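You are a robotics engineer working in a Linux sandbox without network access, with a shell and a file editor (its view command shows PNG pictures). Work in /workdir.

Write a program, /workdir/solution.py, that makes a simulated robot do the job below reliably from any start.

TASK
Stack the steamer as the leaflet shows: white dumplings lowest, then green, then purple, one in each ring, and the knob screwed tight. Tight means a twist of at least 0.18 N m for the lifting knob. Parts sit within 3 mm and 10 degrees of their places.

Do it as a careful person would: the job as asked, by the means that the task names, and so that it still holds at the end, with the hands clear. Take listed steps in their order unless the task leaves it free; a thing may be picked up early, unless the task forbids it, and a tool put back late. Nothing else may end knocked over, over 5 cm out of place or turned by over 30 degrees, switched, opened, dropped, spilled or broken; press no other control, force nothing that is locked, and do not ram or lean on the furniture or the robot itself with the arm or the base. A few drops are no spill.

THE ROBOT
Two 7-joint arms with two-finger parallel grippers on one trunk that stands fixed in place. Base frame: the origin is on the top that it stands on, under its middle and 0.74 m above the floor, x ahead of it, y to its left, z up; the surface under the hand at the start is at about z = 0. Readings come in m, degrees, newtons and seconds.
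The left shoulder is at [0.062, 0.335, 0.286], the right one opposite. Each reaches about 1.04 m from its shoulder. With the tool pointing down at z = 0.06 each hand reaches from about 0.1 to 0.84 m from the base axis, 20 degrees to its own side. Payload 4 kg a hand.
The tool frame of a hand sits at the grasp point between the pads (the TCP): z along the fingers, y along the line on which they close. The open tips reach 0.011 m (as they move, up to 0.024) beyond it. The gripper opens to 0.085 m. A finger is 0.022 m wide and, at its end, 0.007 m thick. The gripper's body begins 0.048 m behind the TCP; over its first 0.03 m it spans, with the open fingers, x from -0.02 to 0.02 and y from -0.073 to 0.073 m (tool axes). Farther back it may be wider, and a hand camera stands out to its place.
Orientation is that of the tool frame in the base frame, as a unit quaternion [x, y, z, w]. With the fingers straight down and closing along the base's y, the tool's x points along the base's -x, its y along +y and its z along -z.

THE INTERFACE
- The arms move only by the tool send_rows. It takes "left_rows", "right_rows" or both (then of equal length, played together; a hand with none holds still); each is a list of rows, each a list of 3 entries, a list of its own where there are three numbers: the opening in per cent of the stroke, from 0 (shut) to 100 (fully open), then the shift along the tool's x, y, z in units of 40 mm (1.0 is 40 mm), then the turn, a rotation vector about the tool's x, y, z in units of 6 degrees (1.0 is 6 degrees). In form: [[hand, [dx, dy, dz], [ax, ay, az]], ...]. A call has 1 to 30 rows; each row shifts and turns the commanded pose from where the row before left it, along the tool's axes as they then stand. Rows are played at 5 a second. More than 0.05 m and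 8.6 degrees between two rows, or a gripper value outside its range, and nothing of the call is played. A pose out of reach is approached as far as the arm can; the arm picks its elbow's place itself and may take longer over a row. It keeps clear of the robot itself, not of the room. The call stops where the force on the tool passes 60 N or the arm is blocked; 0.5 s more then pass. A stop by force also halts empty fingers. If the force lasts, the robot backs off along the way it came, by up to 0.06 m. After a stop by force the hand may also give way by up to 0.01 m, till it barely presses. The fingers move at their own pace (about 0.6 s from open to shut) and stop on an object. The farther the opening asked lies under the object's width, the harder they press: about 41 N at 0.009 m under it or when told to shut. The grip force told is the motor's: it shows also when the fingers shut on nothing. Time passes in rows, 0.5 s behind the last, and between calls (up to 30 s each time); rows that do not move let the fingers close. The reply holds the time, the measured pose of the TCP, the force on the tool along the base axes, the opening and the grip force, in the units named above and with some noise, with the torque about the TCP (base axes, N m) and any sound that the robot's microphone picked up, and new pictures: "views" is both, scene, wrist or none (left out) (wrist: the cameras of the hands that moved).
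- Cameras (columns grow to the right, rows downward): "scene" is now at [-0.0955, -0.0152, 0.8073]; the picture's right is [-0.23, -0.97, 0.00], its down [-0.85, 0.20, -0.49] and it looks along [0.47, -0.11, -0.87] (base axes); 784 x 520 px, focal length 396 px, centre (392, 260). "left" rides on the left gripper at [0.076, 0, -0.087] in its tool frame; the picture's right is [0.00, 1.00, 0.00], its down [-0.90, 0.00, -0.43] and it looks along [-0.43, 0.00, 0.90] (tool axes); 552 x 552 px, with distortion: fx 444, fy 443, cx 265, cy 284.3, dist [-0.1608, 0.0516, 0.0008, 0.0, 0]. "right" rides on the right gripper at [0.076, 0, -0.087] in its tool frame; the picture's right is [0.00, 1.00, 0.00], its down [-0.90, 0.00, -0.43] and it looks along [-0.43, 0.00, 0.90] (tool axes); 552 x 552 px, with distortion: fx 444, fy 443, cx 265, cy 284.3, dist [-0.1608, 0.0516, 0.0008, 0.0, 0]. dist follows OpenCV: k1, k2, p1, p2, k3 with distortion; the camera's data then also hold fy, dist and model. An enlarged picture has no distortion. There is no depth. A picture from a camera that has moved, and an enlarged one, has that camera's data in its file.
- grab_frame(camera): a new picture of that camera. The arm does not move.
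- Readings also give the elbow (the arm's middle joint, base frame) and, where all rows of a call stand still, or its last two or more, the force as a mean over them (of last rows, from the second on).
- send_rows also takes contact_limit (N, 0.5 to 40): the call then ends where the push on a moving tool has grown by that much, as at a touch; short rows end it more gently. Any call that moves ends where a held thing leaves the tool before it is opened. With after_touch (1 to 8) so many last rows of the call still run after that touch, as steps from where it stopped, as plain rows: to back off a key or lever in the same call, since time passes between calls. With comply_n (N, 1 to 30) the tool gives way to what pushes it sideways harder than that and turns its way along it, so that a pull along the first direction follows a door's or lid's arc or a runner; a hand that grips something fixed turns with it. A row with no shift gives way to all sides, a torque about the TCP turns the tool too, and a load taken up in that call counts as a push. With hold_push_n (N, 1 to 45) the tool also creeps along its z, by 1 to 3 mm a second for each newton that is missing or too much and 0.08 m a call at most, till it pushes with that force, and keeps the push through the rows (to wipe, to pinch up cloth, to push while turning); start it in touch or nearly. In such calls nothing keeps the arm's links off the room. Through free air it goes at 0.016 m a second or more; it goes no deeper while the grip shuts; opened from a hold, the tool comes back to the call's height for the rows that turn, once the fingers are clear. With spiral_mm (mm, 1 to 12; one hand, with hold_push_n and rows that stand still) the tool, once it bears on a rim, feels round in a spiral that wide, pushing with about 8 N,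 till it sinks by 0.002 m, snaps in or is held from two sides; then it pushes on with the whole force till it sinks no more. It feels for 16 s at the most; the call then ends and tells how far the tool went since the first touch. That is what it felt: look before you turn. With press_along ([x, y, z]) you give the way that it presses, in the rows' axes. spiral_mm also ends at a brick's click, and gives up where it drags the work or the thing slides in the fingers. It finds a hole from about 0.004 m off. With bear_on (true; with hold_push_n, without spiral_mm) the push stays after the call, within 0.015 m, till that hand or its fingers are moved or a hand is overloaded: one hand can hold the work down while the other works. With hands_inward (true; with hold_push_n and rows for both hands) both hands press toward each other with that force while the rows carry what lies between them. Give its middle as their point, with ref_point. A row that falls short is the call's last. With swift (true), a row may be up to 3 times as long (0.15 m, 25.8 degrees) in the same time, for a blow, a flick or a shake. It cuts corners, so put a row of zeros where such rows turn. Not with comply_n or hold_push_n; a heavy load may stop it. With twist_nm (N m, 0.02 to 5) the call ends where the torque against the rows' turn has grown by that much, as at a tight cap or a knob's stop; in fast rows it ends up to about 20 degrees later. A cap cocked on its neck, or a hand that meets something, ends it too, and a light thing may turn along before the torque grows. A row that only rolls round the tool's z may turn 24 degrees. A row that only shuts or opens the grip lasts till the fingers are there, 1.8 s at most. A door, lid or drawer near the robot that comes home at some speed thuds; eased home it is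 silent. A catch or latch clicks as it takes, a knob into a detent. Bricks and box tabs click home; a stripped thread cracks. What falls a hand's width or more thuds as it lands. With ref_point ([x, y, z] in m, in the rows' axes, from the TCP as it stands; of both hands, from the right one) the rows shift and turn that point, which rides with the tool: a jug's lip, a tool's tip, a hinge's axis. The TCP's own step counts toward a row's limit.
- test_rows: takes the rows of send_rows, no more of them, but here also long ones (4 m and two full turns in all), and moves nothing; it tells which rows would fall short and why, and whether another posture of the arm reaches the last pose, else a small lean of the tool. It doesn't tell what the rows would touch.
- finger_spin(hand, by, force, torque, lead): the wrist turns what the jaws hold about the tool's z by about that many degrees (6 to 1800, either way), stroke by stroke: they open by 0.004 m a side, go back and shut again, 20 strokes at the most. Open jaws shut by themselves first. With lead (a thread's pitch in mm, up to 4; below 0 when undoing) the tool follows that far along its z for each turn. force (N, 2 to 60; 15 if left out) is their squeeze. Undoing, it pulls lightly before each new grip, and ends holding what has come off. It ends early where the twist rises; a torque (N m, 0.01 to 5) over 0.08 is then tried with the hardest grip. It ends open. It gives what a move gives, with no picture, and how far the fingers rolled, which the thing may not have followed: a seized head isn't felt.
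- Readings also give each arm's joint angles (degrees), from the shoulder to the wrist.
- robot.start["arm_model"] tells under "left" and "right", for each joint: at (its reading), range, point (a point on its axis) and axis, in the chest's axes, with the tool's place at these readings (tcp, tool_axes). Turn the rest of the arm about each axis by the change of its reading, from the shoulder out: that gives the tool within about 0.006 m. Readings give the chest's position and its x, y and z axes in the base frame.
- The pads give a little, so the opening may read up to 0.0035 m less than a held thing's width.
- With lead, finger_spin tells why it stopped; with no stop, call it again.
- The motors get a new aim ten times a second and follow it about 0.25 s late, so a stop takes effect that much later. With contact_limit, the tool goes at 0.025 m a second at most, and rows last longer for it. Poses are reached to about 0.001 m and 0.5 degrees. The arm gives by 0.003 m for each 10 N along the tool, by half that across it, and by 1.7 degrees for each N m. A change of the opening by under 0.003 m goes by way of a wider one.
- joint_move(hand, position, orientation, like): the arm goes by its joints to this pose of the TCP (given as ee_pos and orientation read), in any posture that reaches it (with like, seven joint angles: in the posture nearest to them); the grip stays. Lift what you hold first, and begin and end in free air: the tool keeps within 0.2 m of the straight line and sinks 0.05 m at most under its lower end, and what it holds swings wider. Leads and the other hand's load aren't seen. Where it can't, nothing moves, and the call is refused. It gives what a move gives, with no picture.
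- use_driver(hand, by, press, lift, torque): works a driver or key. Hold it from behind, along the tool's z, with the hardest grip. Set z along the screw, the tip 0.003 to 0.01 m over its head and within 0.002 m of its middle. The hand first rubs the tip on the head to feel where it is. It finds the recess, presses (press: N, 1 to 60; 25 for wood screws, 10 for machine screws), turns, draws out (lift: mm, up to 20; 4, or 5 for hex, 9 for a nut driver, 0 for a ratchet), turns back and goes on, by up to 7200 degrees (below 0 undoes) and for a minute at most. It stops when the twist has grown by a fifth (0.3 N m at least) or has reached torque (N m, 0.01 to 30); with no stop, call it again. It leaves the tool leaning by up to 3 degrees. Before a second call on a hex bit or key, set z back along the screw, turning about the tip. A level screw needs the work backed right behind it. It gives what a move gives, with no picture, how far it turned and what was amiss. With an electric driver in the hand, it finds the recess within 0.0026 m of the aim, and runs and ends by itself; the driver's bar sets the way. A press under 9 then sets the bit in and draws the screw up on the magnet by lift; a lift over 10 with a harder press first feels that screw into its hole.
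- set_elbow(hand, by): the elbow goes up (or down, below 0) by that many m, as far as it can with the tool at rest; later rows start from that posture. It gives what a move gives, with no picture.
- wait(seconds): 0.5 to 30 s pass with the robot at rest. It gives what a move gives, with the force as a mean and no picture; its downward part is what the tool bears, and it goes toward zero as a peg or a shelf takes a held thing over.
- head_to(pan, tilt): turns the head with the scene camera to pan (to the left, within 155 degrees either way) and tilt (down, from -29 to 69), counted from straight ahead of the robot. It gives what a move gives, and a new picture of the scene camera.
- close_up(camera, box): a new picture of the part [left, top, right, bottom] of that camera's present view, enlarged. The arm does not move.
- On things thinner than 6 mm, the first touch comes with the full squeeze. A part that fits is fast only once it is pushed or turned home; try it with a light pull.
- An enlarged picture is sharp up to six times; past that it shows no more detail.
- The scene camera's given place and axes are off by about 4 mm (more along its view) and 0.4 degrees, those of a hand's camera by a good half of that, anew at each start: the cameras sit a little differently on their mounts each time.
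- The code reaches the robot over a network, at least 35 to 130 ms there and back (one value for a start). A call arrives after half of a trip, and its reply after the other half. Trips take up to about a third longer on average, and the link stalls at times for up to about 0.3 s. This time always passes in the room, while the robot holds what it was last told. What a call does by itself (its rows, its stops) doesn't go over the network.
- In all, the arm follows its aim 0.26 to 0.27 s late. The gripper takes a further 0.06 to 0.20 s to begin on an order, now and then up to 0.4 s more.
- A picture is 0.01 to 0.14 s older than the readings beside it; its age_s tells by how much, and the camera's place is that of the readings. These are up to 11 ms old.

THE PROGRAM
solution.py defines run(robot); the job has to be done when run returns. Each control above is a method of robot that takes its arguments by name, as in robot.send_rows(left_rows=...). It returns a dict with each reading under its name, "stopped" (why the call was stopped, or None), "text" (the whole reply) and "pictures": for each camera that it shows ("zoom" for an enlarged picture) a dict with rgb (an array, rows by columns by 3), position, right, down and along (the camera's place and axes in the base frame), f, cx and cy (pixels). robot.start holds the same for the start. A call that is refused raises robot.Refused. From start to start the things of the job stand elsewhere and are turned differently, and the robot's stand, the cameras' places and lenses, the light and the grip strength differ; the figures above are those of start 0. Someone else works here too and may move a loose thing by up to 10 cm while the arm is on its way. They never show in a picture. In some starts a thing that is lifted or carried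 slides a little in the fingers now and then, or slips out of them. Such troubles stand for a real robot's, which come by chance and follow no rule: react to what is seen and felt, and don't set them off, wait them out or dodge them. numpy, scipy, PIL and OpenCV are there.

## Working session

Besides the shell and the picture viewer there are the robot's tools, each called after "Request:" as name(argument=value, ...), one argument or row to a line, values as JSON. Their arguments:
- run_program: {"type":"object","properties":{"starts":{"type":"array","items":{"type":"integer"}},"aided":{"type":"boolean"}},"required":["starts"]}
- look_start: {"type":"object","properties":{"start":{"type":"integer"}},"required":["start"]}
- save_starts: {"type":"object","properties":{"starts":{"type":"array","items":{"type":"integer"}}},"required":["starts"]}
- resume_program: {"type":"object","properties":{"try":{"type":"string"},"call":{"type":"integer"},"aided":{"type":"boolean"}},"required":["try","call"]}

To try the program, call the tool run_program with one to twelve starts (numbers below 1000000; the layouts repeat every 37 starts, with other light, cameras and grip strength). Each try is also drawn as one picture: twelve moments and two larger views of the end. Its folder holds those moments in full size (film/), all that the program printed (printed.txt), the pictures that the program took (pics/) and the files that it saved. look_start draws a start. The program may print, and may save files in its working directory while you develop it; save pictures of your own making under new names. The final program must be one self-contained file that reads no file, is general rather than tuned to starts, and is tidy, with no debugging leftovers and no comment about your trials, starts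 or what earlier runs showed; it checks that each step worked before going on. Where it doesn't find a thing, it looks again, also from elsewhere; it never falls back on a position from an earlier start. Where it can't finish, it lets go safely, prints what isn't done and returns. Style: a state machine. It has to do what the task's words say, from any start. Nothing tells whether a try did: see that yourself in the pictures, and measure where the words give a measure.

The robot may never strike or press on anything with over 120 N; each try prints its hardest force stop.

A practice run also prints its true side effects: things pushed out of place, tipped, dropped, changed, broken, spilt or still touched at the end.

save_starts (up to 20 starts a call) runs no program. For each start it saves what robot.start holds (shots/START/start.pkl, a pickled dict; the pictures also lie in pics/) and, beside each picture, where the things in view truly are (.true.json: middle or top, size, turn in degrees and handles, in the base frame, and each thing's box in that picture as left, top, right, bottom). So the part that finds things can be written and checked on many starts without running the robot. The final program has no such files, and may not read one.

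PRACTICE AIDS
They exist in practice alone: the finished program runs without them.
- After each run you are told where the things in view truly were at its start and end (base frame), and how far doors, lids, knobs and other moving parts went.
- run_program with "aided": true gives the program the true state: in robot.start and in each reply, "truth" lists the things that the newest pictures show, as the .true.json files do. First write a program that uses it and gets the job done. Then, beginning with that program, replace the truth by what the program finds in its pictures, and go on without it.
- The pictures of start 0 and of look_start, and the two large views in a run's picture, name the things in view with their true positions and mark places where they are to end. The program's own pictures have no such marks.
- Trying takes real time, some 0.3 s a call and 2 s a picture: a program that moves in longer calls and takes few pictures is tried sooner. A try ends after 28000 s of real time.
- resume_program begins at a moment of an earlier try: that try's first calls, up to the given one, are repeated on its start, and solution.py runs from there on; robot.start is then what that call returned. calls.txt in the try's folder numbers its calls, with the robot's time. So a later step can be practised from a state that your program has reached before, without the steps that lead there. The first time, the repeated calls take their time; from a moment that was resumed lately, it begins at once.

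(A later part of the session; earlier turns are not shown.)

```bash
cd /workdir; cat src/2_view.py
```

```text
# ---------------------------------------------------------------- the cameras

def band(value, low, high, soft):
    """1 well inside the bounds, 0 well outside, and a ramp of width `soft` across each."""
    return np.clip(np.minimum(value - low, high - value) / soft + 0.5, 0, 1)


def lookup(image, pixels, outside=0.0):
    """The image's values at these (..., 2) pixel places."""
    flat = pixels.reshape(-1, 2).astype(np.float32)
    padded = np.resize(flat, (-(-len(flat) // 1024), 1024, 2))
    values = cv2.remap(image, padded, None, cv2.INTER_LINEAR, borderValue=outside)
    return values.reshape(-1, *image.shape[2:])[:len(flat)].reshape(*pixels.shape[:-1], *image.shape[2:])


class View:
    """A picture with its camera.

    `mount` corrects the camera's place (a shift and a rotation vector in its own axes),
    `tint` is the tone that the table's wood has in this camera.  `robot` (spheres as x, y, z,
    radius) and `blinds` (convex bodies, each as points) hide what lies behind them.
    """

    def __init__(self, picture, mount=np.zeros(6), tint=np.zeros(3), robot=(), blinds=()):
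        self.picture = picture
        self.size = np.array(picture["rgb"].shape[1::-1])
        axes = np.column_stack([picture["right"], picture["down"], picture["along"]])
        self.position = np.asarray(picture["position"], float) + axes @ mount[:3]
        self.axes = axes @ Rotation.from_rotvec(mount[3:]).as_matrix()
        self.focal = np.array([picture["f"], picture.get("fy", picture["f"])])
        self.centre = np.array([picture["cx"], picture["cy"]])
        self.lens = np.asarray(picture.get("dist", np.zeros(5)), float)
        self.tint = tint
        self.robot = robot
        self.blinds = blinds
        self.maps = {}

    def project(self, points):
        """The pixels of these points; far outside the picture for those it cannot show."""
        local = (points - self.position) @ self.axes
        depth = np.maximum(local[..., 2], 1e-6)
        x, y = np.clip(local[..., 0] / depth, -3, 3), np.clip(local[..., 1] / depth, -3, 3)
        if self.lens.any():
            k1, k2, p1, p2, k3 = self.lens
            r2 = np.minimum(x * x + y * y, 1.5)
            scale = 1 + r2 * (k1 + r2 * (k2 + r2 * k3))
            x, y = (x * scale + 2 * p1 * x * y + p2 * (r2 + 2 * x * x),
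                    y * scale + p1 * (r2 + 2 * y * y) + 2 * p2 * x * y)
        return np.stack([x, y], -1) * self.focal + self.centre

    def on_plane(self, pixels, point, normal=UP):
        """Where the rays through these pixels meet a plane."""
        flat = ((pixels - self.centre) / self.focal).reshape(-1, 1, 2)
        ideal = cv2.undistortPointsIter(flat, np.eye(3), self.lens, None, None, (3, 20, 1e-8))
        rays = np.column_stack([ideal[:, 0], np.ones(len(flat))]) @ self.axes.T
        return self.position + rays * ((point - self.position) @ normal / (rays @ normal))[:, None]

    def scale_at(self, point):
        """Pixels for each metre at that point."""
        return self.focal[0] / max((point - self.position) @ self.axes[:, 2], 0.02)

    def sample(self, image, points):
        return lookup(image, self.project(points))

    @cached_property
    def smooth(self):
        return cv2.GaussianBlur(self.picture["rgb"].astype(np.float32), (0, 0), 0.7)

    @cached_property
    def tone(self):
        """Logarithms of red to green, of blue to green and of the brightness, less the tint."""
        red, green, blue = cv2.split(self.smooth + 4)
        tone = np.log(np.dstack([red / green, blue / green, (red + green + blue) / 3]))
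        return (tone - self.tint).astype(np.float32)

    @cached_property
    def clear(self):
        """1 where neither the robot nor a blind hides the parts on the table."""
        mask = np.ones(self.size[::-1], np.float32)
        for *centre, radius in self.robot:
            radius += 0.0015 + 0.15 * radius
            offset = centre - self.position
            distance = np.linalg.norm(offset)
            if offset @ self.axes[:, 2] < 0.25 * distance or distance < 1.3 * radius:
                continue
            across = np.linalg.svd(offset[None])[2][1:]
            rim = heading(np.arange(0, 360, 22.5))[:, :2] @ across
            rim *= radius / np.sqrt(1 - (radius / distance) ** 2)
            rim = np.maximum(centre + rim, (-np.inf, -np.inf, TALLEST))
            cv2.fillConvexPoly(mask, cv2.convexHull(self.project(rim).astype(np.int32)), 0)
        for points in self.blinds:
            offsets = points - self.position
            points = points[offsets @ self.axes[:, 2] > 0.4 * np.linalg.norm(offsets, axis=1)]
            if len(points) > 3:
                cv2.fillConvexPoly(mask, cv2.convexHull(self.project(points).astype(np.int32)), 0)
        return mask

    def likeness(self, colour):
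        """How well each pixel fits a colour, from 0 to 1."""
        if colour not in self.maps:
            self.maps[colour] = likeness(self.tone, colour).astype(np.float32)
        return self.maps[colour]

    def relief(self, colour):
        """A map that falls by about 1 or more across the edge of a part of that colour."""
        if (colour, "relief") not in self.maps:
            self.maps[colour, "relief"] = relief(self.tone, colour).astype(np.float32)
        return self.maps[colour, "relief"]


def likeness(tone, colour):
    red, blue, light = np.moveaxis(tone, -1, 0)
    far = 9.0
    if colour == "wood":
        return band(red, -0.07, 0.14, 0.02) * band(blue, -0.22, 0.11, 0.02) * band(light, -0.6, far, 0.1)
    if colour == "green":
        return band(red, -far, -0.2, 0.15) * band(blue, -far, -0.17, 0.2)
    if colour == "purple":
        return band(red, 0.07, 0.5, 0.12) * band(blue, 0.4, far, 0.2)
    if colour == "red":
        return band(red, 0.42, far, 0.3) * band(light, -1.9, far, 0.2)
    if colour == "blue":
        return band(red, -far, -0.29, 0.06) * band(blue, 0.3, far, 0.06)
    if colour == "white":
        return band(red, -0.27, -0.04, 0.05) * band(blue, 0.04, 0.33, 0.06) * band(light, -0.55, far, 0.2)
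    grey = band(red, -0.29, -0.04, 0.05) * band(blue, 0.11, 0.42, 0.06)
    if colour == "steel":
        return grey * band(light, -0.5, far, 0.1)
    if colour == "slate":
        return np.maximum(grey * band(light, -far, -0.3, 0.1), band(light, -far, -1.0, 0.1))
    dark = band(light, -far, -0.85, 0.3) * band(red, -0.45, 0.25, 0.1)
    return np.maximum(dark, grey * band(light, -far, -0.5, 0.2))


def relief(tone, colour):
    red, blue, light = np.moveaxis(tone, -1, 0)
    if colour == "white":
        return -np.sqrt(((red + 0.12) / 0.09) ** 2 + ((blue - 0.15) / 0.09) ** 2 + (np.minimum(light + 0.2, 0) / 0.35) ** 2)
    if colour == "black":
        return likeness(tone, colour) - light / 0.8
    if colour == "steel":
        return likeness(tone, colour)
    if colour == "bright":
        return light / 0.3
    return {"green": -red - blue, "purple": red + blue, "red": red}[colour] / 0.6


def level_grid(centre, half_size, step):
    """Points of a level square grid; rows run along x and columns along y."""
    ticks = np.arange(-half_size, half_size + step / 2, step)
    x, y = np.meshgrid(ticks, ticks, indexing="ij")
    return centre + np.stack([x, y, np.zeros_like(x)], -1)


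def wood_tint(view, points):
    """The tone of the table top: the commonest of the warm tones at these places."""
    tones = view.sample(view.tone, points)[view.sample(view.clear, points) > 0.99]
    warmth = tones[:, 0] - tones[:, 1]
    tint = np.median(tones[warmth >= np.percentile(warmth, 80)], 0)
    for _ in range(5):
        gaps = np.linalg.norm(tones[:, :2] - tint[:2], axis=1)
        tint = np.median(tones[gaps <= max(0.12, gaps.min())], 0)
    return view.tint + tint


def peaks(score, spacing, least):
    """The local maxima of a map that reach `least`, highest first, as (row, column)."""
    score = score.copy()
    found = []
    while score.max() >= least and len(found) < 40:
        row, column = np.unravel_index(np.argmax(score), score.shape)
        found.append((row, column))
        cv2.circle(score, (int(column), int(row)), int(spacing), -1, -1)
    return found


def disc_score(like, valid, inner, outer):
    """How much more a disc fits a colour than the band round it, over the valid cells."""
    reach = int(np.ceil(outer[1]))
    radius = np.hypot(*np.mgrid[-reach:reach + 1, -reach:reach + 1])
    means = []
    for kernel in (radius <= inner, (radius >= outer[0]) & (radius <= outer[1])):
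        kernel = (kernel / kernel.sum()).astype(np.float32)
        means.append(cv2.filter2D(like * valid, -1, kernel)
                     / np.maximum(cv2.filter2D(valid, -1, kernel), 0.4))
    return means[0] - means[1]


# -- round parts, by their outlines

def outline(view, kind, base, axis=UP, count=72):
    """Points on a part's outline as this camera sees it, and their outward normals in the picture."""
    across = np.linalg.svd(np.asarray(axis)[None])[2][1:]
    circle = heading(np.arange(0, 360, 7.5))[:, :2] @ across
    points = np.vstack([base + MM * (r * circle + h * axis) for r, h in kind.outline])
    pixels = view.project(points)
    hull = cv2.convexHull(pixels.astype(np.float32), returnPoints=False)[:, 0]
    hull = np.append(hull, hull[0])
    way = np.append(0, np.cumsum(np.linalg.norm(np.diff(pixels[hull], axis=0), axis=1)))
    stops = np.linspace(0, way[-1], count, endpoint=False)
    rim = np.column_stack([np.interp(stops, way, points[hull, k]) for k in range(3)])
    pixels = view.project(rim)
    along = np.roll(pixels, -1, 0) - np.roll(pixels, 1, 0)
    normals = along[:, ::-1] * [1, -1] / (np.linalg.norm(along, axis=1)[:, None] + 1e-9)
    return rim, normals * np.sign(np.sum(normals * (pixels - pixels.mean(0))))


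def edge_fit(view, colour, rim, normals, shifts, reach):
    """For each shift of an outline: the share of it that lies on an edge of that colour, and the
    share that is in view."""
    pixels = view.project(rim + shifts[:, None])
    inside, outside = pixels - reach * normals, pixels + reach * normals
    seen = lookup(view.clear, outside)
    edge = np.tanh(1.5 * np.maximum(lookup(view.relief(colour), inside) - lookup(view.relief(colour), outside), 0))
    in_view = seen.mean(1)
    return (edge * seen).mean(1) / np.maximum(in_view, 0.35), in_view


def fit_outline(view, kind, base, axis=UP, span=0.008, ways=np.eye(3)[:2]):
    """Slide a part along two directions till its outline fits the picture.

    Returns its base, the share of the outline that fits and the share that is in view.
    """
    scale = view.scale_at(base)
    while True:
        rim, normals = outline(view, kind, base, axis)
        shifts = level_grid(np.zeros(3), span, span / 6).reshape(-1, 3)[:, :2] @ ways
        reach = max(1.6, span / 6 * scale)
        score, in_view = edge_fit(view, kind.colour, rim, normals, shifts, reach)
        near_best = np.maximum(score - 0.97 * score.max(), 0) + 1e-12
        if span * scale < 3:
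            best = np.argmax(score)
            return base + near_best @ shifts / near_best.sum(), score[best], in_view[best]
        base = base + shifts[np.argmax(score)]
        span /= 3


def colour_shares(view, kind, base, axis=UP):
    """The shares of a part's visible face, and of a band round it, that have its colour."""
    rim, normals = outline(view, kind, base, axis, 36)
    pixels, scale = view.project(rim), view.scale_at(base)
    face = np.vstack([pixels.mean(0) + share * (pixels - pixels.mean(0)) for share in (0.3, 0.55, 0.8)])
    around = np.vstack([pixels + normals * (1.5 + gap * scale) for gap in (0.002, 0.005)])
    return [(lookup(view.likeness(kind.colour), where) * lookup(view.clear, where)).sum()
            / max(lookup(view.clear, where).sum(), 20) for where in (face, around)]


def find_small(view, bench, kind, centre, half_size):
    """The upright parts of a small kind in a square of the table, as (quality, base), best first."""
    step = 0.002
    grid = level_grid(np.array([*centre[:2], 0.015]), half_size, step)
    pixels = view.project(grid)
    like, valid = lookup(view.likeness(kind.colour), pixels), lookup(view.clear, pixels)
    cells = kind.radius / step
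    score = disc_score(like, valid, 0.85 * cells, (cells + 4, cells + 8))
    score *= bench.room.on_table(grid)
    found = []
    for cell in peaks(score, 1.6 * cells, 0.3):
        base = np.array([*grid[cell][:2], bench.floor(grid[cell])])
        base, fit, in_view = fit_outline(view, kind, base, span=0.009)
        face, around = colour_shares(view, kind, base)
        # Dark edges and the robot's own fingers can pass for half a sleeve.
        least_in_view, most_around = (0.8, 0.3) if kind is SLEEVE else (0.45, 0.35)
        if (fit > 0.5 and in_view > least_in_view and face > 0.65 and around < most_around
                and all(apart(base, other) > 1.6 * kind.radius for _, other in found)):
            found.append((fit * (face - around) * min(in_view + 0.2, 1), base))
    return sorted(found, key=lambda entry: -entry[0])


# -- plates, by their steam holes

def find_dots(view, centre, half_size):
    """The pixels of the small dark dots on a level steel face round `centre`."""
    step = 0.0004
    grid = level_grid(centre, half_size, step)
    pixels = view.project(grid)
    grey = lookup(view.smooth.mean(2), pixels)
    kernel = cv2.getStructuringElement(cv2.MORPH_ELLIPSE, (13, 13))
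    around = cv2.morphologyEx(grey, cv2.MORPH_CLOSE, kernel)
    depth = (around - grey) / (around + 10)
    mask = (depth > np.maximum(0.55 * cv2.dilate(depth, kernel), 0.12)) & (around > 45)
    count, _, stats, middles = cv2.connectedComponentsWithStats(mask.astype(np.uint8))
    width, height, area = stats[1:, 2:].T
    round_dot = ((area >= 10) & (np.maximum(width, height) <= 12)
                 & (np.maximum(width, height) <= 1.8 * np.minimum(width, height))
                 & (area > 0.55 * width * height))
    middles = middles[1:][round_dot]
    if not len(middles):
        return np.zeros((0, 2))
    return view.project(lookup(grid.astype(np.float32), middles).astype(float))


def plate_axes(yaw, lean):
    """A plate's axes for its yaw and a small lean (a level rotation vector in radians)."""
    return Rotation.from_rotvec([*lean, 0]).as_matrix() @ about_z(yaw)


@dataclass
class PlateFit:
    at: np.ndarray
    yaw: float
    axes: np.ndarray
    dots: np.ndarray        # the matched dots, in the plate's own axes
    pixels: np.ndarray

    @property
    def lean(self):
        return np.degrees(np.arccos(min(self.axes[2, 2], 1)))


def match_dots(view, pixels, at, axes, within):
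    """Pairs of a plate's dots and the pixels that lie on them."""
    local = (view.on_plane(pixels, at + PLATE_SKIN * axes[:, 2], axes[:, 2]) - at) @ axes
    gaps = apart(local[:, None], PLATE_DOTS[None])
    paired = gaps.min(1) < within
    return PLATE_DOTS[gaps.argmin(1)[paired]], pixels[paired]


def vote_plate(view, pixels, near, span, lean):
    """The base and yaw of a plate with this lean that explain the most dots."""
    axes = plate_axes(0, lean)
    local = ((view.on_plane(pixels, near + PLATE_SKIN * axes[:, 2], axes[:, 2]) - near) @ axes)[:, :2]
    cell = 0.001
    cells = 2 * int(span / cell) + 1
    best = (0, near, 0.0)
    for yaw in np.arange(0, 90, 1.5):
        middles = (local[:, None] - (PLATE_DOTS @ about_z(yaw).T)[None, :, :2]).reshape(-1, 2)
        index = np.round(middles / cell).astype(int) + cells // 2
        index = index[((index >= 0) & (index < cells)).all(1)]
        votes = np.bincount(index @ [cells, 1], minlength=cells * cells).reshape(cells, cells)
        votes = cv2.GaussianBlur(votes.astype(np.float32), (3, 3), 0.9)
        if votes.max() > best[0]:
            middle = (np.array(np.unravel_index(np.argmax(votes), votes.shape)) - cells // 2) * cell
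            best = (votes.max(), near + axes[:, :2] @ middle, yaw)
    return best


def find_plate(view, near, span, free=False, leans=((0.0, 0.0),), least=22):
    """Find a plate whose base is within `span` of `near`.

    It is taken as level and at that height unless `free`.  `leans` are the leans to start from.
    """
    pixels = find_dots(view, near + PLATE_SKIN * UP, span + PLATE.radius)
    if len(pixels) < least:
        return None
    (_, at, yaw), lean = max(((vote_plate(view, pixels, near, span, lean), lean) for lean in leans),
                             key=lambda entry: entry[0][0])
    values = np.array([*at, np.radians(yaw), *lean])
    loose = [0, 1, 2, 3, 4, 5] if free else [0, 1, 3]

    def pose(some):
        values[loose] = some
        return values[:3].copy(), plate_axes(np.degrees(values[3]), values[4:])

    def misses(some):
        at, axes = pose(some)
        return (view.project(at + dots @ axes.T) - seen).ravel()

    for within in (0.0018, 0.0015, 0.001):
        dots, seen = match_dots(view, pixels, *pose(values[loose]), within)
        if len(dots) < least:
            return None
        pose(least_squares(misses, values[loose], loss="soft_l1", x_scale=0.01).x)
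    at, axes = pose(values[loose])
    return PlateFit(at, np.degrees(values[3]), axes, dots, seen)


def calibrate_mount(sightings, height):
    """A hand camera's mount from several (view, PlateFit) of one plate that lies level at that height.

    Returns the mount and the worst miss, counted in the arm's usual errors.
    """
    def misses(mount):
        places, turns = [], []
        for view, fit in sightings:
            mounted = View(view.picture, mount)
            turn = mounted.axes @ view.axes.T
            axes = turn @ fit.axes
            places.append(mounted.position + turn @ (fit.at - view.position))
            turns.append([*axes[:2, 2], np.radians(wrap(bearing(axes[:, 0]) - sightings[0][1].yaw, 90))])
        places = places - np.append(np.mean(places, 0)[:2], height)
        turns = turns - np.mean(turns, 0) * UP
        return np.concatenate([places.ravel() / 0.0004, turns.ravel() / 0.0026, mount[:3] / 0.0025, mount[3:] / 0.004])

    result = least_squares(misses, np.zeros(6), x_scale=0.001)
    return result.x, np.abs(result.fun[:-6]).max()


def align_mount(sightings):
    """The scene camera's mount from (picture, pixel, true place) of a few things."""
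    def misses(mount):
        gaps = [View(picture, mount).on_plane(pixel, place)[0, :2] - place[:2]
                for picture, pixel, place in sightings]
        return np.concatenate([np.ravel(gaps) / 0.0007, mount[:3] / 0.008, mount[3:] / 0.008])

    return least_squares(misses, np.zeros(6), x_scale=0.001).x


# -- the rod, by its square section seen from above

def fit_rod(view, near):
    """The rod's middle and the yaw of its faces, and how clearly they show."""
    side = np.linspace(-0.42, 0.42, 12) * ROD_SIDE
    light = view.tone[..., 2].copy()
    centre, yaw, span, turn = np.array([*near[:2], ROD_SHOULDER]), 45.0, 0.003, 45.0
    for _ in range(3):
        shifts = level_grid(np.zeros(3), span, span / 8).reshape(-1, 1, 3)
        reach = max(span / 8, 0.00015)
        options = []
        for angle in yaw + np.linspace(-turn, turn, 19):
            normals = np.repeat(heading(angle + np.arange(0, 360, 90)), len(side), 0)
            rim = centre + normals * ROD_SIDE / 2 + np.cross(UP, normals) * np.tile(side, 4)[:, None]
            step = (view.sample(light, rim + shifts + reach * normals)
                    - view.sample(light, rim + shifts - reach * normals))
            score = (np.abs(step) / (np.abs(step) + 0.3)).mean(1)
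            options.append((score.max(), angle, centre + shifts[np.argmax(score), 0]))
        score, yaw, centre = max(options, key=lambda entry: entry[0])
        span, turn = span / 4, turn / 5
    return centre * [1, 1, 0], yaw, score
```

```bash
cd /workdir; cat src/3_room.py src/4_arm.py
```

```text
# ---------------------------------------------------------------- the room

@dataclass
class Box:
    centre: np.ndarray
    half: np.ndarray
    axes: np.ndarray = field(default_factory=lambda: np.eye(3))

    def local(self, points):
        return (points - self.centre) @ self.axes

    def face(self):
        """Points all over the side that faces the box's -x."""
        ticks = np.linspace(-1, 1, 30)
        face = np.stack(np.meshgrid([-1], ticks, ticks), -1).reshape(-1, 3)
        return self.centre + face * self.half @ self.axes.T

    def distance(self, points):
        beyond = np.abs(self.local(points)) - self.half
        return np.linalg.norm(np.maximum(beyond, 0), axis=-1) + np.minimum(beyond.max(-1), 0)


def box_between(low, high):
    low, high = np.array(low), np.array(high)
    return Box((low + high) / 2, (high - low) / 2)


@dataclass
class Room:
    """The table's edges, and the leaflet and trays on it."""

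    back: float
    left: float
    right: float
    leaflet: Box
    trays: list

    def floor(self, point):
        """The height of the surface under a place."""
        on_tray = any((np.abs(tray.local(point)[:2]) < tray.half[:2]).all() for tray in self.trays)
        return TRAY_FLOOR if on_tray else 0.0

    def on_table(self, points):
        x, y = points[..., 0], points[..., 1]
        return (x > -0.04) & (x < self.back - 0.015) & (y > self.right + 0.015) & (y < self.left - 0.005)

    def furniture(self):
        """The walls, the counter on the left with what stands on it, and the leaflet."""
        foot = self.leaflet.centre - self.leaflet.half[2] * self.leaflet.axes[:, 2]
        ahead = heading(bearing(self.leaflet.axes[:, 0]))
        prop = Box(foot + 0.15 * ahead + 0.05 * UP, np.array([0.08, LEAFLET_WIDTH / 2, 0.05]),
                   about_z(bearing(ahead)))
        counter = box_between((self.back - 0.63, self.left - 0.012, -1), (2, 2, 0.18))
        cooker = box_between((self.back - 0.37, self.left + 0.01, -1), (2, 2, 0.43))
        clutter = box_between((self.back - 0.55, self.left + 0.09, -1), (2, 2, 2))
        return [box_between((self.back, -2, -1), (2, 2, 2)), box_between((-2, -2, -1), (2, self.right, 2)),
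                counter, cooker, clutter, self.leaflet, prop]

    def rims(self):
        boxes = []
        for tray, along, side in product(self.trays, (0, 1), (-1, 1)):
            half = tray.half.copy()
            half[along] = 0.003
            boxes.append(Box(tray.centre + side * (tray.half[along] - 0.003) * tray.axes[:, along],
                             half, tray.axes))
        return boxes


def fit_tray(views, tray):
    """The tray with each of its sides moved to where the wood begins in these views."""
    shifts = np.arange(-0.02, 0.0205, 0.001)
    options = []
    for turn in np.arange(-2, 2.1, 0.5):
        axes, score, sides = about_z(turn) @ tray.axes, 0.0, []
        for along, side in product((0, 1), (-1, 1)):
            out = side * axes[:, along]
            line = tray.centre * [1, 1, 0] + tray.half[along] * out
            points = (line + shifts[:, None, None] * out
                      + np.linspace(-0.85, 0.85, 50)[:, None] * tray.half[1 - along] * axes[:, 1 - along])
            steps = -0.5 * np.abs(shifts)
            for view in views:
                edge = points + TRAY_RIM * UP * ((view.position - line) @ out < 0)
                inside, outside = (view.sample(view.likeness("wood"), edge + way * out) for way in (-0.002, 0.002))
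                steps = steps + ((outside - inside) * view.sample(view.clear, edge)).mean(1)
            score += steps.max()
            sides.append(side * (tray.half[along] + shifts[np.argmax(steps)]))
        low, high = np.reshape(sides, (2, 2)).T
        options.append((score, Box(tray.centre + axes[:, :2] @ (low + high) / 2,
                                   np.append((high - low) / 2, tray.half[2]), axes)))
    return max(options, key=lambda option: option[0])[1]


class TableMap:
    """The colours of the table from above, gathered from several views."""

    STEP = 0.003

    def __init__(self, views):
        self.views = views
        self.grid = level_grid(np.array([0.4, 0.0, 0.006]), 0.96, self.STEP)[140:-140]
        self.x, self.y = self.grid[:, 0, 0], self.grid[0, :, 1]
        pixels = [view.project(self.grid) for view in views]
        seen = [lookup(view.clear, where) for view, where in zip(views, pixels)]
        self.valid = (sum(seen) > 0.9).astype(np.float32)
        self.like = {
            colour: self.valid * sum(lookup(view.likeness(colour), where) * weight
                                     for view, where, weight in zip(views, pixels, seen))
            / np.maximum(sum(seen), 0.9)
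            for colour in ("wood", "steel", "blue", "slate")}

    def edges(self):
        """The table's back, left and right edges: those that take in the most of its colours."""
        gain = self.like["wood"] + self.like["blue"] - 0.25 * self.valid
        total = np.cumsum(gain[(self.x > 0.0) & (self.x < 0.75)].sum(0))
        width = round(TABLE_WIDTH / self.STEP)
        right = np.argmax(total[width:] - total[:-width])
        rows = self.x > 0.3
        back = np.argmax(np.cumsum((gain + 0.1 * self.valid)[rows, right:right + width].sum(1)))
        return self.x[rows][back], self.y[right + width], self.y[right]

    def leaflet(self, back, left, right):
        """The leaflet, by the straight foot of a pale sheet of its width."""
        half, depth, front = round(LEAFLET_WIDTH / 2 / self.STEP), 12, 5
        kernel = np.zeros((2 * depth + 1, 2 * half + 25), np.float32)
        kernel[depth:, 12:-12] = 2 / ((depth + 1) * (2 * half + 1))
        kernel[depth - front:depth, 12:-12] = -1 / (front * (2 * half + 1))
        kernel[depth:, :10] = kernel[depth:, -10:] = -0.25 / (10 * (depth + 1))
        pale = self.like["steel"] + 0.5 * (1 - self.valid)
        allowed = np.outer((self.x > 0.3) & (self.x < back - 0.08), (self.y > right) & (self.y < left))
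        options = []
        for yaw in np.arange(-12, 13, 1.5):
            padded = np.pad(kernel, ((20, 20), (5, 5)))
            middle = (padded.shape[1] // 2, padded.shape[0] // 2)
            turned = cv2.warpAffine(padded, cv2.getRotationMatrix2D(middle, yaw, 1), padded.shape[::-1])
            score = cv2.filter2D(pale, -1, turned) * allowed
            options.append((score.max(), yaw, np.unravel_index(np.argmax(score), score.shape)))
        _, yaw, cell = max(options)
        axes = about_z(yaw) @ Rotation.from_euler("y", LEAFLET_LEAN, degrees=True).as_matrix()
        half = np.array([0.003, LEAFLET_WIDTH / 2 + 0.005, LEAFLET_LENGTH / 2])
        return Box(self.grid[cell] * [1, 1, 0] + half[2] * axes[:, 2], half, axes)

    def tray(self, colour, table):
        """The largest patch of that colour on the table as a tray, or None."""
        mask = ((self.like[colour] > 0.5) & table).astype(np.uint8)
        thin = 9 if colour == "slate" else 2
        mask = cv2.morphologyEx(mask, cv2.MORPH_CLOSE, np.ones((3, 3)))
        mask = cv2.morphologyEx(mask, cv2.MORPH_OPEN, cv2.getStructuringElement(cv2.MORPH_ELLIPSE, (thin, thin)))
        count, labels, stats, _ = cv2.connectedComponentsWithStats(mask)
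        if count < 2 or stats[1:, 4].max() * self.STEP ** 2 < 0.01:
            return None
        cells = self.grid[labels == 1 + np.argmax(stats[1:, 4])]
        middle, size, yaw = cv2.minAreaRect(cells[:, :2].astype(np.float32))
        rough = Box(np.array([*middle, TRAY_RIM / 2]), np.array([*size, TRAY_RIM]) / 2, about_z(yaw))
        return fit_tray(self.views, rough)

    def room(self):
        edges = self.edges()
        room = Room(*edges, self.leaflet(*edges), [])
        table = room.on_table(self.grid) & (room.leaflet.distance(self.grid) > 0.008)
        table &= room.furniture()[-1].distance(self.grid) > 0.05
        room.trays = [tray for tray in (self.tray("blue", table), self.tray("slate", table)) if tray]
        return room

    def discs(self, room):
        """The middles of the steel discs: the plates and the stand's foot."""
        cells = PLATE.radius / self.STEP
        score = disc_score(self.like["steel"], self.valid, cells - 1, (cells + 2, cells + 5))
        score *= room.on_table(self.grid)
        return [self.grid[cell] * [1, 1, 0] for cell in peaks(score, 1.5 * cells, 0.4)]


# ---------------------------------------------------------------- the arms

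STROKE = 0.085
PAD_HALF_WIDTH = 0.011
CAMERA_PLACE = np.array([0.0757, 0.0, -0.0873])
CAMERA_LEAN = 25.5          # at this tilt a hand's camera looks straight down


def tool_axes(poses):
    """The tool's axes, as columns, for (..., 5) poses."""
    ahead, tilt = heading(poses[..., 3]), np.radians(poses[..., 4:5])
    x = np.cos(tilt) * ahead + np.sin(tilt) * UP
    z = np.sin(tilt) * ahead - np.cos(tilt) * UP
    return np.stack([x, np.cross(z, x), z], -1)


def pose_of(position, axes):
    return np.array([*position, bearing(np.cross(UP, axes[:, 1])),
                     np.degrees(np.arctan2(axes[2, 0], -axes[2, 2]))])


def pose_with(point_in_tool, point, azimuth, tilt):
    """The poses at that azimuth and tilt that bring a point of the tool to `point`."""
    azimuth, tilt = np.broadcast_arrays(azimuth, tilt)
    poses = np.zeros((*azimuth.shape, 5))
    poses[..., 3], poses[..., 4] = azimuth, tilt
    poses[..., :3] = point - (tool_axes(poses) @ point_in_tool[..., None])[..., 0]
    return poses


def shifted(poses, shift):
    poses = np.array(poses, float)
    poses[..., :3] += shift
    return poses


def at_height(poses, height):
    poses = np.array(poses, float)
    poses[..., 2] = height
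    return poses


def tip_reach(opening):
    """How far the fingertips stand beyond the TCP at this opening."""
    return 0.0243 - 0.057 + np.sqrt(0.057 ** 2 - (opening / 2 - 0.006) ** 2)


def hand_spheres(opening):
    """The hand as spheres (x, y, z, radius) in the tool's axes; the fingers come first."""
    inner, tip = opening / 2 / MM, tip_reach(opening) / MM
    finger = [(x, inner + 3.5, tip - 3.5, 3.7) for x in (-7.5, 0, 7.5)]
    finger += [(x, inner + 7, tip - back, 7.5) for x in (-4.5, 4.5) for back in (12, 22, 32)]
    links = [(x, y, z, r) for x in (-7, 7) for y, z, r in
             ((inner + 12, tip - 42, 12), (inner + 21, tip - 52, 12), (inner / 2 + 37, -52, 13),
              (inner / 4 + 48, -70, 13), (48, -86, 13), (inner / 2 + 15, -48, 12))]
    links += [(0, 20, -68, 22), (0, 22, -92, 23), (55, 26, -149, 25)]
    middle = [(0, 0, -112, 41), (-40, 0, -93, 16), (-40, 0, -109, 16), (82, 0, -98, 21),
              (55, 0, -116, 16), (55, 0, -149, 24), (0, 0, -150, 45), (0, 0, -195, 46),
              (0, 0, -245, 48), (0, 0, -305, 57)]
    mirrored = [(x, side * y, z, r) for x, y, z, r in finger + links for side in (-1, 1)]
    return np.array(mirrored + middle) * MM


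FINGER_SPHERES = 18


def placed_spheres(spheres, position, axes):
    centres = position[..., None, :] + spheres[:, :3] @ np.swapaxes(axes, -1, -2)
    return np.concatenate([centres, np.broadcast_to(spheres[:, 3:], (*centres.shape[:-1], 1))], -1)


def chain(start, end, radii):
    """Spheres of these radii, evenly spaced between two points."""
    share = np.linspace(0, 1, len(radii))[:, None]
    centres = start[..., None, :] * (1 - share) + end[..., None, :] * share
    return np.concatenate([centres, np.broadcast_to(np.array(radii)[:, None], (*centres.shape[:-1], 1))], -1)


# The trunk: its foot, the bracket on it, the pole and the head.
TRUNK = np.vstack([
    [(0, 0, 0, 0.054), (0, 0, 0.025, 0.054), (0, 0, 0.062, 0.044), (-0.12, 0, 0.82, 0.09)],
    *(chain(np.array([-0.02, y, 0.095]), np.array([0.056, y, 0.095]), [0.016] * 5) for y in (-0.013, 0.013)),
    chain(np.array([-0.01, 0, 0.11]), np.array([-0.16, 0, 0.74]), [0.022] * 24)])


class Arm:
    """The kinematics of one arm, for many postures at once.  Joint angles are in radians."""

    UPPER_SPHERES = 9

    def __init__(self, start, name):
        model = start["arm_model"][name]
        origin, chest = np.array(start["chest position"]), np.array(start["chest axes"])
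        self.name = name
        self.zero, self.limits = np.radians(model["at"]), np.radians(model["range"])
        self.points = origin + np.array(model["point"]) @ chest
        self.axes = np.array(model["axis"]) @ chest
        self.axes /= np.linalg.norm(self.axes, axis=1)[:, None]
        self.cross = np.cross(np.eye(3)[None], self.axes[:, None])
        self.tcp = origin + np.array(model["tcp"]) @ chest
        self.tool = Rotation.from_matrix((np.array(model["tool_axes"]) @ chest).T).as_matrix()
        self.foot = self.points[0] * [1, 1, 0]
        self.pillar = chain(self.foot, self.foot + self.points[1, 2] * UP, [0.05] * 8 + [0.056, 0.06, 0.06])

    def forward(self, joints):
        """The TCP, the tool's axes, and each joint's point and axis."""
        turn, shift = np.broadcast_to(np.eye(3), (len(joints), 3, 3)), np.zeros((len(joints), 3))
        points, axes = [], []
        for point, axis, cross, angle in zip(self.points, self.axes, self.cross, (joints - self.zero).T):
            points.append(turn @ point + shift)
            axes.append(turn @ axis)
            turn = turn @ (np.eye(3) + np.sin(angle)[:, None, None] * cross
                           + (1 - np.cos(angle))[:, None, None] * (cross @ cross))
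            shift = points[-1] - turn @ point
        return turn @ self.tcp + shift, turn @ self.tool, np.stack(points, 1), np.stack(axes, 1)

    def follow(self, joints, poses):
        """The postures (n, m, 7) in which the arm passes through (n, m, 5) poses with the least
        motion of its joints, their joint points, and whether each way is reached throughout."""
        postures, places, reached = [], [], np.ones(len(joints), bool)
        for pose in np.swapaxes(poses, 0, 1):
            goal = tool_axes(pose)
            for rounds_left in (2, 1, 0):
                tcp, tool, points, axes = self.forward(joints)
                turn = np.cross(np.swapaxes(tool, 1, 2), np.swapaxes(goal, 1, 2)).sum(1) / 2
                error = np.hstack([pose[:, :3] - tcp, 0.3 * turn])
                jacobian = np.concatenate([np.cross(axes, tcp[:, None] - points), 0.3 * axes], 2)
                square = np.swapaxes(jacobian, 1, 2) @ jacobian + 2e-5 * np.eye(6)
                step = (jacobian @ np.linalg.solve(square, error[..., None]))[..., 0]
                joints = joints + step / np.maximum(np.abs(step).max(1) / 0.5, 1)[:, None]
            reached &= np.linalg.norm(error, axis=1) < 0.003
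            postures.append(joints)
            places.append(points)
        return np.stack(postures, 1), np.stack(places, 1), reached

    def margin(self, joints):
        """How far the nearest joint is from the end of its range, in degrees."""
        return np.degrees(np.minimum(joints - self.limits[:, 0], self.limits[:, 1] - joints).min(-1))

    def link_spheres(self, points):
        """The upper arm (first) and the forearm as spheres."""
        upper = chain(points[..., 1, :], points[..., 3, :], [0.056] * 8 + [0.064])
        fore = chain(points[..., 3, :], points[..., 5, :], [0.05] * 7)[..., 1:-1, :]
        return np.concatenate([upper, fore], -2)

    def spheres(self, joints, opening):
        """The whole arm in one posture, without its pillar."""
        tcp, tool, points, _ = self.forward(joints[None])
        return np.vstack([placed_spheres(hand_spheres(opening), tcp[0], tool[0]), self.link_spheres(points[0])])

    def rest_posture(self, outward):
        """The arm folded high above its pillar, turned outward by that many degrees."""
        swing = outward * np.sign(self.foot[1]) * np.sign(self.axes[0, 2])
        return np.radians([swing, -20, 0, 96, 0, 104, 0])

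    def ready_posture(self):
        """The arm high and leaning forward, so that reaching out need not spin its shoulder round."""
        return self.rest_posture(-10) + np.radians([0, 32, 0, -18, 0, -14, 0])

    def pose_at(self, joints):
        return pose_of(*(part[0] for part in self.forward(joints[None])[:2]))
```

```bash
cd /workdir; cat src/5_plan.py src/6_body.py
```

```text
# ---------------------------------------------------------------- the planner

TRAVEL_HEIGHT = 0.25        # of the TCP, clear of the rod
OVER_ROD = ROD_TOP + 0.025  # of a carried part's base
AZIMUTHS = np.arange(0.0, 360.0, 15.0)


@dataclass
class Obstacles:
    balls: np.ndarray = ()      # x, y, z, radius
    drums: np.ndarray = ()      # x, y, radius, bottom, top
    boxes: list = ()

    def gap(self, spheres):
        """The least distance from each set of (n, ..., 4) spheres to any obstacle."""
        flat = spheres.reshape(-1, 4).astype(np.float32)
        gap = np.ones(len(flat), np.float32)
        low, high = flat[:, :3].min(0) - 0.12, flat[:, :3].max(0) + 0.12
        x, y, z = np.ascontiguousarray(flat[:, :3].T)
        for *centre, radius in np.asarray(self.balls, np.float32):
            if (centre > low - radius).all() and (centre < high + radius).all():
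                distance = np.sqrt((x - centre[0]) ** 2 + (y - centre[1]) ** 2 + (z - centre[2]) ** 2)
                np.minimum(gap, distance - radius, out=gap)
        for cx, cy, radius, bottom, top in np.asarray(self.drums, np.float32):
            out, over = np.hypot(x - cx, y - cy) - radius, np.maximum(z - top, bottom - z)
            distance = np.hypot(np.maximum(out, 0), np.maximum(over, 0)) + np.minimum(np.maximum(out, over), 0)
            np.minimum(gap, distance, out=gap)
        for box in self.boxes:
            np.minimum(gap, box.distance(flat[:, :3]), out=gap)
        return (gap - flat[:, 3]).reshape(len(spheres), -1).min(1)


def shortfall(gap, least, wanted):
    """What a gap costs: nothing from `wanted` up, 1 at `least`, and no way below that."""
    return np.where(gap < least, np.inf, np.maximum((wanted - gap) / (wanted - least), 0) ** 2)


@dataclass
class Leg:
    """A stretch of a route, for each of n candidates.

    `near` ones are slow and may pass close.  `parts` stands in for the planner's own.
    """

    poses: np.ndarray
    opening: float
    near: bool
    load: np.ndarray = field(default_factory=lambda: np.zeros((0, 4)))
    parts: Obstacles = None


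@dataclass
class Route:
    cost: float
    legs: list              # each leg's poses, as (m, 5)
    joints: np.ndarray      # the posture at its end
    choice: int             # which goal it leads to


def straight(start, end, steps):
    share = np.linspace(0, 1, steps + 1)[1:, None]
    return start[..., None, :] * (1 - share) + end[..., None, :] * share


def swung(start, end, steps, pivot):
    """Like `straight`, but round the upright line through `pivot`."""
    poses = straight(start, end, steps)
    polar = [np.stack([bearing(pose[:, :3] - pivot), apart(pose, pivot)], -1) for pose in (start, end)]
    angle, radius = np.moveaxis(straight(*polar, steps), -1, 0)
    poses[..., :2] = (pivot + radius[..., None] * heading(angle))[..., :2]
    return poses


def route_length(start, poses):
    """The way through (..., m, 5) poses from `start`, in full rows, as it adds up."""
    steps = np.diff(poses, axis=-2, prepend=np.broadcast_to(start, poses[..., :1, :].shape))
    return np.cumsum(np.maximum(np.linalg.norm(steps[..., :3], axis=-1) / 0.04,
                                np.linalg.norm(steps[..., 3:], axis=-1) / 8), -1)


class Planner:
    """Finds clear routes for one arm among things that stand still."""

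    def __init__(self, arm, room, parts, robot):
        self.arm = arm
        self.parts = parts
        self.rims = Obstacles(boxes=room.rims())
        self.fixed = Obstacles(balls=robot, boxes=room.furniture())
        self.pillar = Obstacles(balls=arm.pillar)

    def hand_cost(self, leg, rows):
        poses = leg.poses[rows]
        spheres = placed_spheres(np.vstack([hand_spheres(leg.opening), leg.load]),
                                 poses[..., :3], tool_axes(poses))
        fixed = np.minimum(self.fixed.gap(spheres), self.pillar.gap(spheres))
        parts = (leg.parts or self.parts).gap(spheres)
        if not leg.near:
            return 3 * shortfall(fixed, 0.012, 0.05) + 3 * shortfall(parts, 0.012, 0.035)
        body = spheres[..., FINGER_SPHERES:len(spheres[0, 0]) - len(leg.load), :]
        over_table = (body[..., 2] - body[..., 3]).min((1, 2))
        return (6 * shortfall(fixed, 0.003, 0.035) + 8 * shortfall(parts, 0.0, 0.012)
                + 8 * shortfall(self.rims.gap(spheres[:, -2:]), -0.002, 0.006)
                + shortfall(over_table, 0.012, 0.02))

    def arm_gap(self, points):
        links = self.arm.link_spheres(points)
        moving, fore = links[..., 1:, :], links[..., Arm.UPPER_SPHERES:, :]
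        return np.minimum.reduce([self.fixed.gap(moving), self.parts.gap(moving), self.pillar.gap(fore)])

    def arm_cost(self, poses, points, least):
        upper = self.arm.link_spheres(points)[..., 1:Arm.UPPER_SPHERES, :]
        hand = placed_spheres(hand_spheres(0.06)[FINGER_SPHERES::2], poses[..., :3], tool_axes(poses))
        own = (np.linalg.norm(hand[..., :, None, :3] - upper[..., None, :, :3], axis=-1)
               - hand[..., :, None, 3] - upper[..., None, :, 3]).min((1, 2, 3))
        return 6 * shortfall(self.arm_gap(points), least, 0.05) + 3 * shortfall(own, 0.01, 0.04)

    def routes(self, joints, start, goals, heights, opening, then=lambda goals: [],
               load=np.zeros((0, 4)), extra=0.0, keep=1):
        """The best clear routes from `start` to one of the `goals`, at most one to each goal.

        A route rises to one of `heights` if it starts lower, crosses, comes down on the goal, and
        goes on by the legs that `then` makes from the goals.  `extra` is each goal's own cost.
        """
        tail = then(goals)
        everyone = np.arange(len(goals))
        own_cost = extra + sum((self.hand_cost(leg, everyone) for leg in tail), np.zeros(len(goals)))
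        choice, turn, height, curved = (np.array(column) for column in zip(*product(
            everyone, (-360, 0, 360), heights, (False, True))))
        ends = goals[choice]
        ends[:, 3] = start[3] + wrap(ends[:, 3] - start[3]) + turn
        usable = np.isfinite(own_cost[choice]) & (np.abs(ends[:, 3] - start[3]) < 340)
        choice, ends, height, curved = choice[usable], ends[usable], height[usable], curved[usable]
        if not len(choice):
            return []

        starts = np.tile(start, (len(ends), 1))
        up, over = (at_height(poses, np.maximum(height, poses[:, 2])) for poses in (starts, ends))
        crossing = np.where(curved[:, None, None], swung(up, over, 18, self.arm.foot), straight(up, over, 18))
        head = [Leg(straight(starts, up, 4), opening, True), Leg(crossing, opening, False, load),
                Leg(straight(over, ends, 4), opening, True)]
        legs = head + then(ends)
        poses = np.concatenate([leg.poses for leg in legs], 1)

        postures, points, reached = self.arm.follow(np.tile(joints, (len(ends), 1)), poses)
        least = min(6, self.arm.margin(joints) - 1)
        cost = (own_cost[choice] + 0.03 * route_length(start, poses)[:, -1] + np.where(reached, 0, np.inf)
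                + 4 * shortfall(self.arm.margin(postures).min(1), least, 22))

        # A hand or arm that is already too close to something must still be able to leave.
        least = min(0.012, self.arm_gap(self.arm.forward(joints[None])[2])[0] - 0.003)
        stuck = np.isinf(self.hand_cost(Leg(start[None, None], opening, True), [0])[0])
        found, order = {}, np.argsort(cost)
        order = order[np.isfinite(cost[order])]
        for first in range(0, len(order), 12):
            rows = order[first:first + 12]
            if len(found) >= keep and sorted(r.cost for r in found.values())[keep - 1] < cost[rows[0]] + 0.3:
                break
            total = cost[rows] + self.arm_cost(poses[rows], points[rows], least)
            total += sum(self.hand_cost(leg, rows) for leg in head[int(stuck):])
            for row, value in zip(rows, total):
                if value < (found[choice[row]].cost if choice[row] in found else np.inf):
                    found[choice[row]] = Route(value, [leg.poses[row] for leg in legs],
                                               postures[row, -1], choice[row])
        return sorted(found.values(), key=lambda route: route.cost)[:keep]


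@dataclass
class Hold:
    """How a part lies in a hand: its base in the tool's axes, the tilt of the hand at which it is
    upright, and how far the hand's azimuth is ahead of its yaw."""

    kind: Kind
    base: np.ndarray
    tilt: float
    turn: float = 0.0

    def poses(self, place, azimuth):
        """The hand's poses that stand the part on `place`."""
        return pose_with(self.base, place, azimuth, self.tilt)

    def place(self, pose):
        return pose[:3] + tool_axes(pose) @ self.base

    def load(self):
        up = tool_axes(np.array([0, 0, 0, 0, self.tilt])).T
        if self.kind is not PLATE:
            return np.array([[*(self.base + 0.014 * up @ UP), 0.018]])
        rim = (0.064 * heading(np.arange(0, 360, 20)) + 0.008 * UP) @ up.T
        return np.column_stack([self.base + rim, np.full(len(rim), 0.009)])


def usual_hold(kind, tilt, turn=0.0):
    """The hold with the pads' low corner just over the part's base and its middle well between them."""
    side = 1 if tilt <= 0 else -1
    corner = np.array([side * PAD_HALF_WIDTH, 0, tip_reach(kind.width)])
    past_middle = side * PAD_HALF_WIDTH * (1 - abs(tilt) / 50) + (0.003 if kind is PLATE else 0)
    axes = tool_axes(np.array([0, 0, 0, 0, tilt]))
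    return Hold(kind, corner - np.array([past_middle, 0, kind.foot]) @ axes, tilt, turn)


def hover_over(grips):
    """Where the hand looks at a part before it goes down to these grip poses."""
    return shifted(grips, 0.045 * UP - 0.05 * tool_axes(grips)[..., 2])


def descent(kind, hovers):
    """The legs from the hover poses down to the grip, and the shutting of the fingers."""
    grips = shifted(hovers, 0.05 * tool_axes(hovers)[..., 2] - 0.045 * UP)
    above = shifted(grips, 0.03 * UP)
    return [Leg(straight(hovers, above, 2), kind.gap, True), Leg(straight(above, grips, 3), kind.gap, True),
            Leg(grips[:, None], kind.width, True)]


def withdrawal(poses):
    """Where the hand goes after letting go: up, or back from the rod if it leans towards it."""
    back = np.where(poses[..., 4:5] > 30, 0.06, 0.0)
    return shifted(poses, (0.065 - back / 2) * UP - back * heading(poses[..., 3]))


def looking_at(point, azimuth, tilt, distance):
    """The poses from which a hand's camera has `point` in the middle of its picture."""
    return pose_with(sight_line(distance)[-1, :3], point, azimuth, tilt)


def sight_line(distance):
    """Small spheres along a hand camera's line of sight, in the tool's axes."""
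    along = np.array([-np.sin(np.radians(CAMERA_LEAN)), 0, np.cos(np.radians(CAMERA_LEAN))])
    return chain(CAMERA_PLACE + 0.1 * along, CAMERA_PLACE + distance * along, [0.012] * 12)


# ---------------------------------------------------------------- the robot

class Slipped(Exception):
    """The held part has left the fingers."""


class Hindered(Exception):
    """A move ended short of its goal."""


class Hand:
    """One arm with its gripper and camera, and the pose that it was last told to take."""

    def __init__(self, body, name):
        self.body = body
        self.name = name
        self.arm = Arm(body.robot.start, name)
        self.opening = STROKE
        self.rest = self.arm.rest_posture(0)
        self.parked = False
        self.calibrated = False
        self.aim_at(*self.frame)

    def reading(self, what):
        return np.array(self.body.readings[f"{self.name}_{what}"])

    @property
    def frame(self):
        return self.reading("ee_pos"), Rotation.from_quat(self.reading("orientation")).as_matrix()

    @property
    def pose(self):
        return pose_of(*self.frame)

    @property
    def joints(self):
        return np.radians(self.reading("joint angles"))

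    def spheres(self):
        points = self.arm.forward(self.joints[None])[2][0]
        return np.vstack([placed_spheres(hand_spheres(float(self.reading("opening"))), *self.frame),
                          self.arm.link_spheres(points)])

    def aim_at(self, position, axes):
        self.aim_position, self.aim_axes = np.array(position), axes

    def correct_aim(self):
        """Draw the remembered pose towards the measured one, which scatters round the true one."""
        position, axes = self.frame
        turn = Rotation.from_matrix(axes @ self.aim_axes.T).as_rotvec()
        if np.linalg.norm(position - self.aim_position) > 0.005 or np.linalg.norm(turn) > 0.025:
            self.aim_at(position, axes)
        else:
            self.aim_at(self.aim_position + 0.4 * (position - self.aim_position),
                        Rotation.from_rotvec(0.2 * turn).as_matrix() @ self.aim_axes)

    def sampled(self, legs, speed):
        """The poses, one for each row, that lead along the legs and ease in and out of each."""
        start, result = pose_of(self.aim_position, self.aim_axes), []
        for leg in legs:
            leg = np.array(leg, float).reshape(-1, 5)
            leg[:, 3] -= 360 * np.round((leg[0, 3] - start[3]) / 360)
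            way = np.append(0, route_length(start, leg))
            if way[-1] < 0.02 and len(legs) > 1:
                continue
            full_rows = way[-1] * 0.2 / speed
            shares = np.ones(int(np.ceil(full_rows + 1)) if full_rows > 0.5 else 1)
            shares[[0, -1]] = 0.5
            stops = np.cumsum(shares) / shares.sum() * way[-1]
            result.extend(np.column_stack([np.interp(stops, way, column) for column in np.vstack([start, leg]).T]))
            start = leg[-1]
        return result

    def rows_through(self, poses):
        position, axes, rows = self.aim_position, self.aim_axes, []
        for pose in poses:
            goal = tool_axes(pose)
            turn = Rotation.from_matrix(axes.T @ goal).as_rotvec(degrees=True)
            rows.append([100 * self.opening / STROKE, ((pose[:3] - position) @ axes / 0.04).tolist(),
                         (turn / 6).tolist()])
            position, axes = pose[:3], goal
        return rows

    def send(self, rows, **options):
        reply = self.body.call("send_rows", **{f"{self.name}_rows": rows}, **options)
        self.parked = False
        return reply["stopped"] or ("out of reach" if "out of reach" in reply["text"] else None)

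    def move(self, *legs, speed=0.2, touch=None):
        """Go along the legs.  With `touch` (N), stop at a contact and return whether there was one."""
        poses = self.sampled(legs, speed)
        options = {} if touch is None else {"contact_limit": touch}
        for first in range(0, len(poses), 30):
            part = poses[first:first + 30]
            stopped = self.send(self.rows_through(part), **options)
            if stopped:
                self.aim_at(*self.frame)
                if "left the tool" in stopped:
                    raise Slipped
                if touch is None or "as much as was asked" not in stopped:
                    raise Hindered(stopped)
                return True
            self.aim_at(part[-1][:3], tool_axes(part[-1]))
            self.correct_aim()
        return False

    def settle(self, pose, within=0.0006):
        """Go to a pose nearby, and again while the hand is off to the side."""
        for _ in range(4):
            self.move(pose, speed=0.08)
            if apart(self.pose, pose) < within:
                break

    def feel_down(self, pose, force, beyond=0.003):
        """Lower the hand to a little under a pose, slowly at the end.

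        Returns how far over that pose it met something, or None.
        """
        near = shifted(pose, 0.005 * UP)
        touched = self.aim_position[2] > near[2] + 0.001 and self.move(near, speed=0.025, touch=force)
        touched = touched or self.move(shifted(pose, -beyond * UP), speed=0.007, touch=force)
        return self.pose[2] - pose[2] if touched else None

    def in_reach(self, *legs):
        """Whether the robot itself expects to get through these legs."""
        poses = self.sampled(legs, 0.2)
        poses = poses[(len(poses) - 1) % (1 + len(poses) // 30)::1 + len(poses) // 30]
        return not poses or "fall short" not in self.body.call(
            "test_rows", **{f"{self.name}_rows": self.rows_through(poses)})["text"]

    def grip(self, opening):
        """Set the fingers, and return how far apart they end."""
        self.opening = opening
        self.send(self.still_rows(1))
        return float(self.reading("opening"))

    def still_rows(self, count, turn=0.0):
        return [[100 * self.opening / STROKE, [0, 0, 0], [0, 0, turn / count / 6]]] * count

    def roll(self, angle, step, **options):
        """Turn about the tool's z, by at most `step` a row.  Returns whether the twist ended it."""
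        stopped = self.send(self.still_rows(max(int(np.ceil(abs(angle) / step)), 1), angle), **options)
        self.aim_at(*self.frame)
        if stopped in (None, "out of reach"):
            return False
        if "torque grew" not in stopped:
            raise Hindered(stopped)
        return True

    def feel_round(self, force, width):
        """Push along the tool's z, feeling round in a spiral till the held part sinks."""
        self.send(self.still_rows(1), hold_push_n=force, spiral_mm=width / MM)
        self.aim_at(*self.frame)

    def room_to_roll(self):
        """How far the joints let the tool turn clockwise and anticlockwise, after a move."""
        return np.abs(self.body.readings.get(f"{self.name} joints allow a turn about the tool's z of", (150, 150)))

    def swing_to(self, joints):
        tcp, tool = (part[0] for part in self.arm.forward(joints[None])[:2])
        reply = self.body.call("joint_move", hand=self.name, position=tcp.tolist(),
                               orientation=Rotation.from_matrix(tool).as_quat().tolist(),
                               like=np.degrees(joints).tolist())
        self.parked = False
        self.aim_at(tcp, tool)
        self.correct_aim()
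        if reply["stopped"]:
            raise Hindered(reply["stopped"])


class Body:
    """The robot: its newest readings, its hands, and what is known of its cameras."""

    def __init__(self, robot):
        self.robot = robot
        self.readings = robot.start
        self.hands = [Hand(self, name) for name in HANDS]
        self.mounts = {camera: np.zeros(6) for camera in ("scene", *HANDS)}
        self.tints = {camera: np.zeros(3) for camera in ("scene", *HANDS)}

    def call(self, control, **arguments):
        reply = getattr(self.robot, control)(**arguments)
        if "left_ee_pos" in reply:
            self.readings = reply
        return reply

    def other(self, hand):
        return self.hands[1 - self.hands.index(hand)]

    def spheres(self):
        return np.vstack([TRUNK, *(part for hand in self.hands for part in (hand.arm.pillar, hand.spheres()))])

    def view(self, camera, picture, blinds=(), robot=None):
        return View(picture, self.mounts[camera], self.tints[camera],
                    self.spheres() if robot is None else robot, blinds)

    def look(self, hand, blinds=()):
        """A new view from a hand.  Its camera's place is reckoned from the TCP, by which the hand is led."""
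        picture = self.call("grab_frame", camera=hand.name)["pictures"][hand.name]
        position, axes = hand.frame
        return self.view(hand.name, {**picture, "position": position + axes @ CAMERA_PLACE}, blinds)

    def turn_head(self, pan, tilt, blinds=()):
        return self.view("scene", self.call("head_to", pan=pan, tilt=tilt)["pictures"]["scene"], blinds)

    def enlarge(self, camera, view, points):
        """An enlarged view of the part of `view` that holds these points, or `view` if they are outside."""
        pixels = view.project(points)
        half = np.max(np.ptp(pixels, axis=0) / view.size) * view.size / 2
        half = np.clip(half, view.size / 12, view.size / 2 - 1)
        middle = (pixels.min(0) + pixels.max(0)) / 2
        if (middle < 0).any() or (middle > view.size).any():
            return view
        middle = np.clip(middle, half, view.size - half)
        box = [int(round(edge)) for edge in (*(middle - half), *(middle + half))]
        picture = self.call("close_up", camera=camera, box=box)["pictures"]["zoom"]
        return self.view(camera, {**picture, "position": view.picture["position"]}, view.blinds)
```

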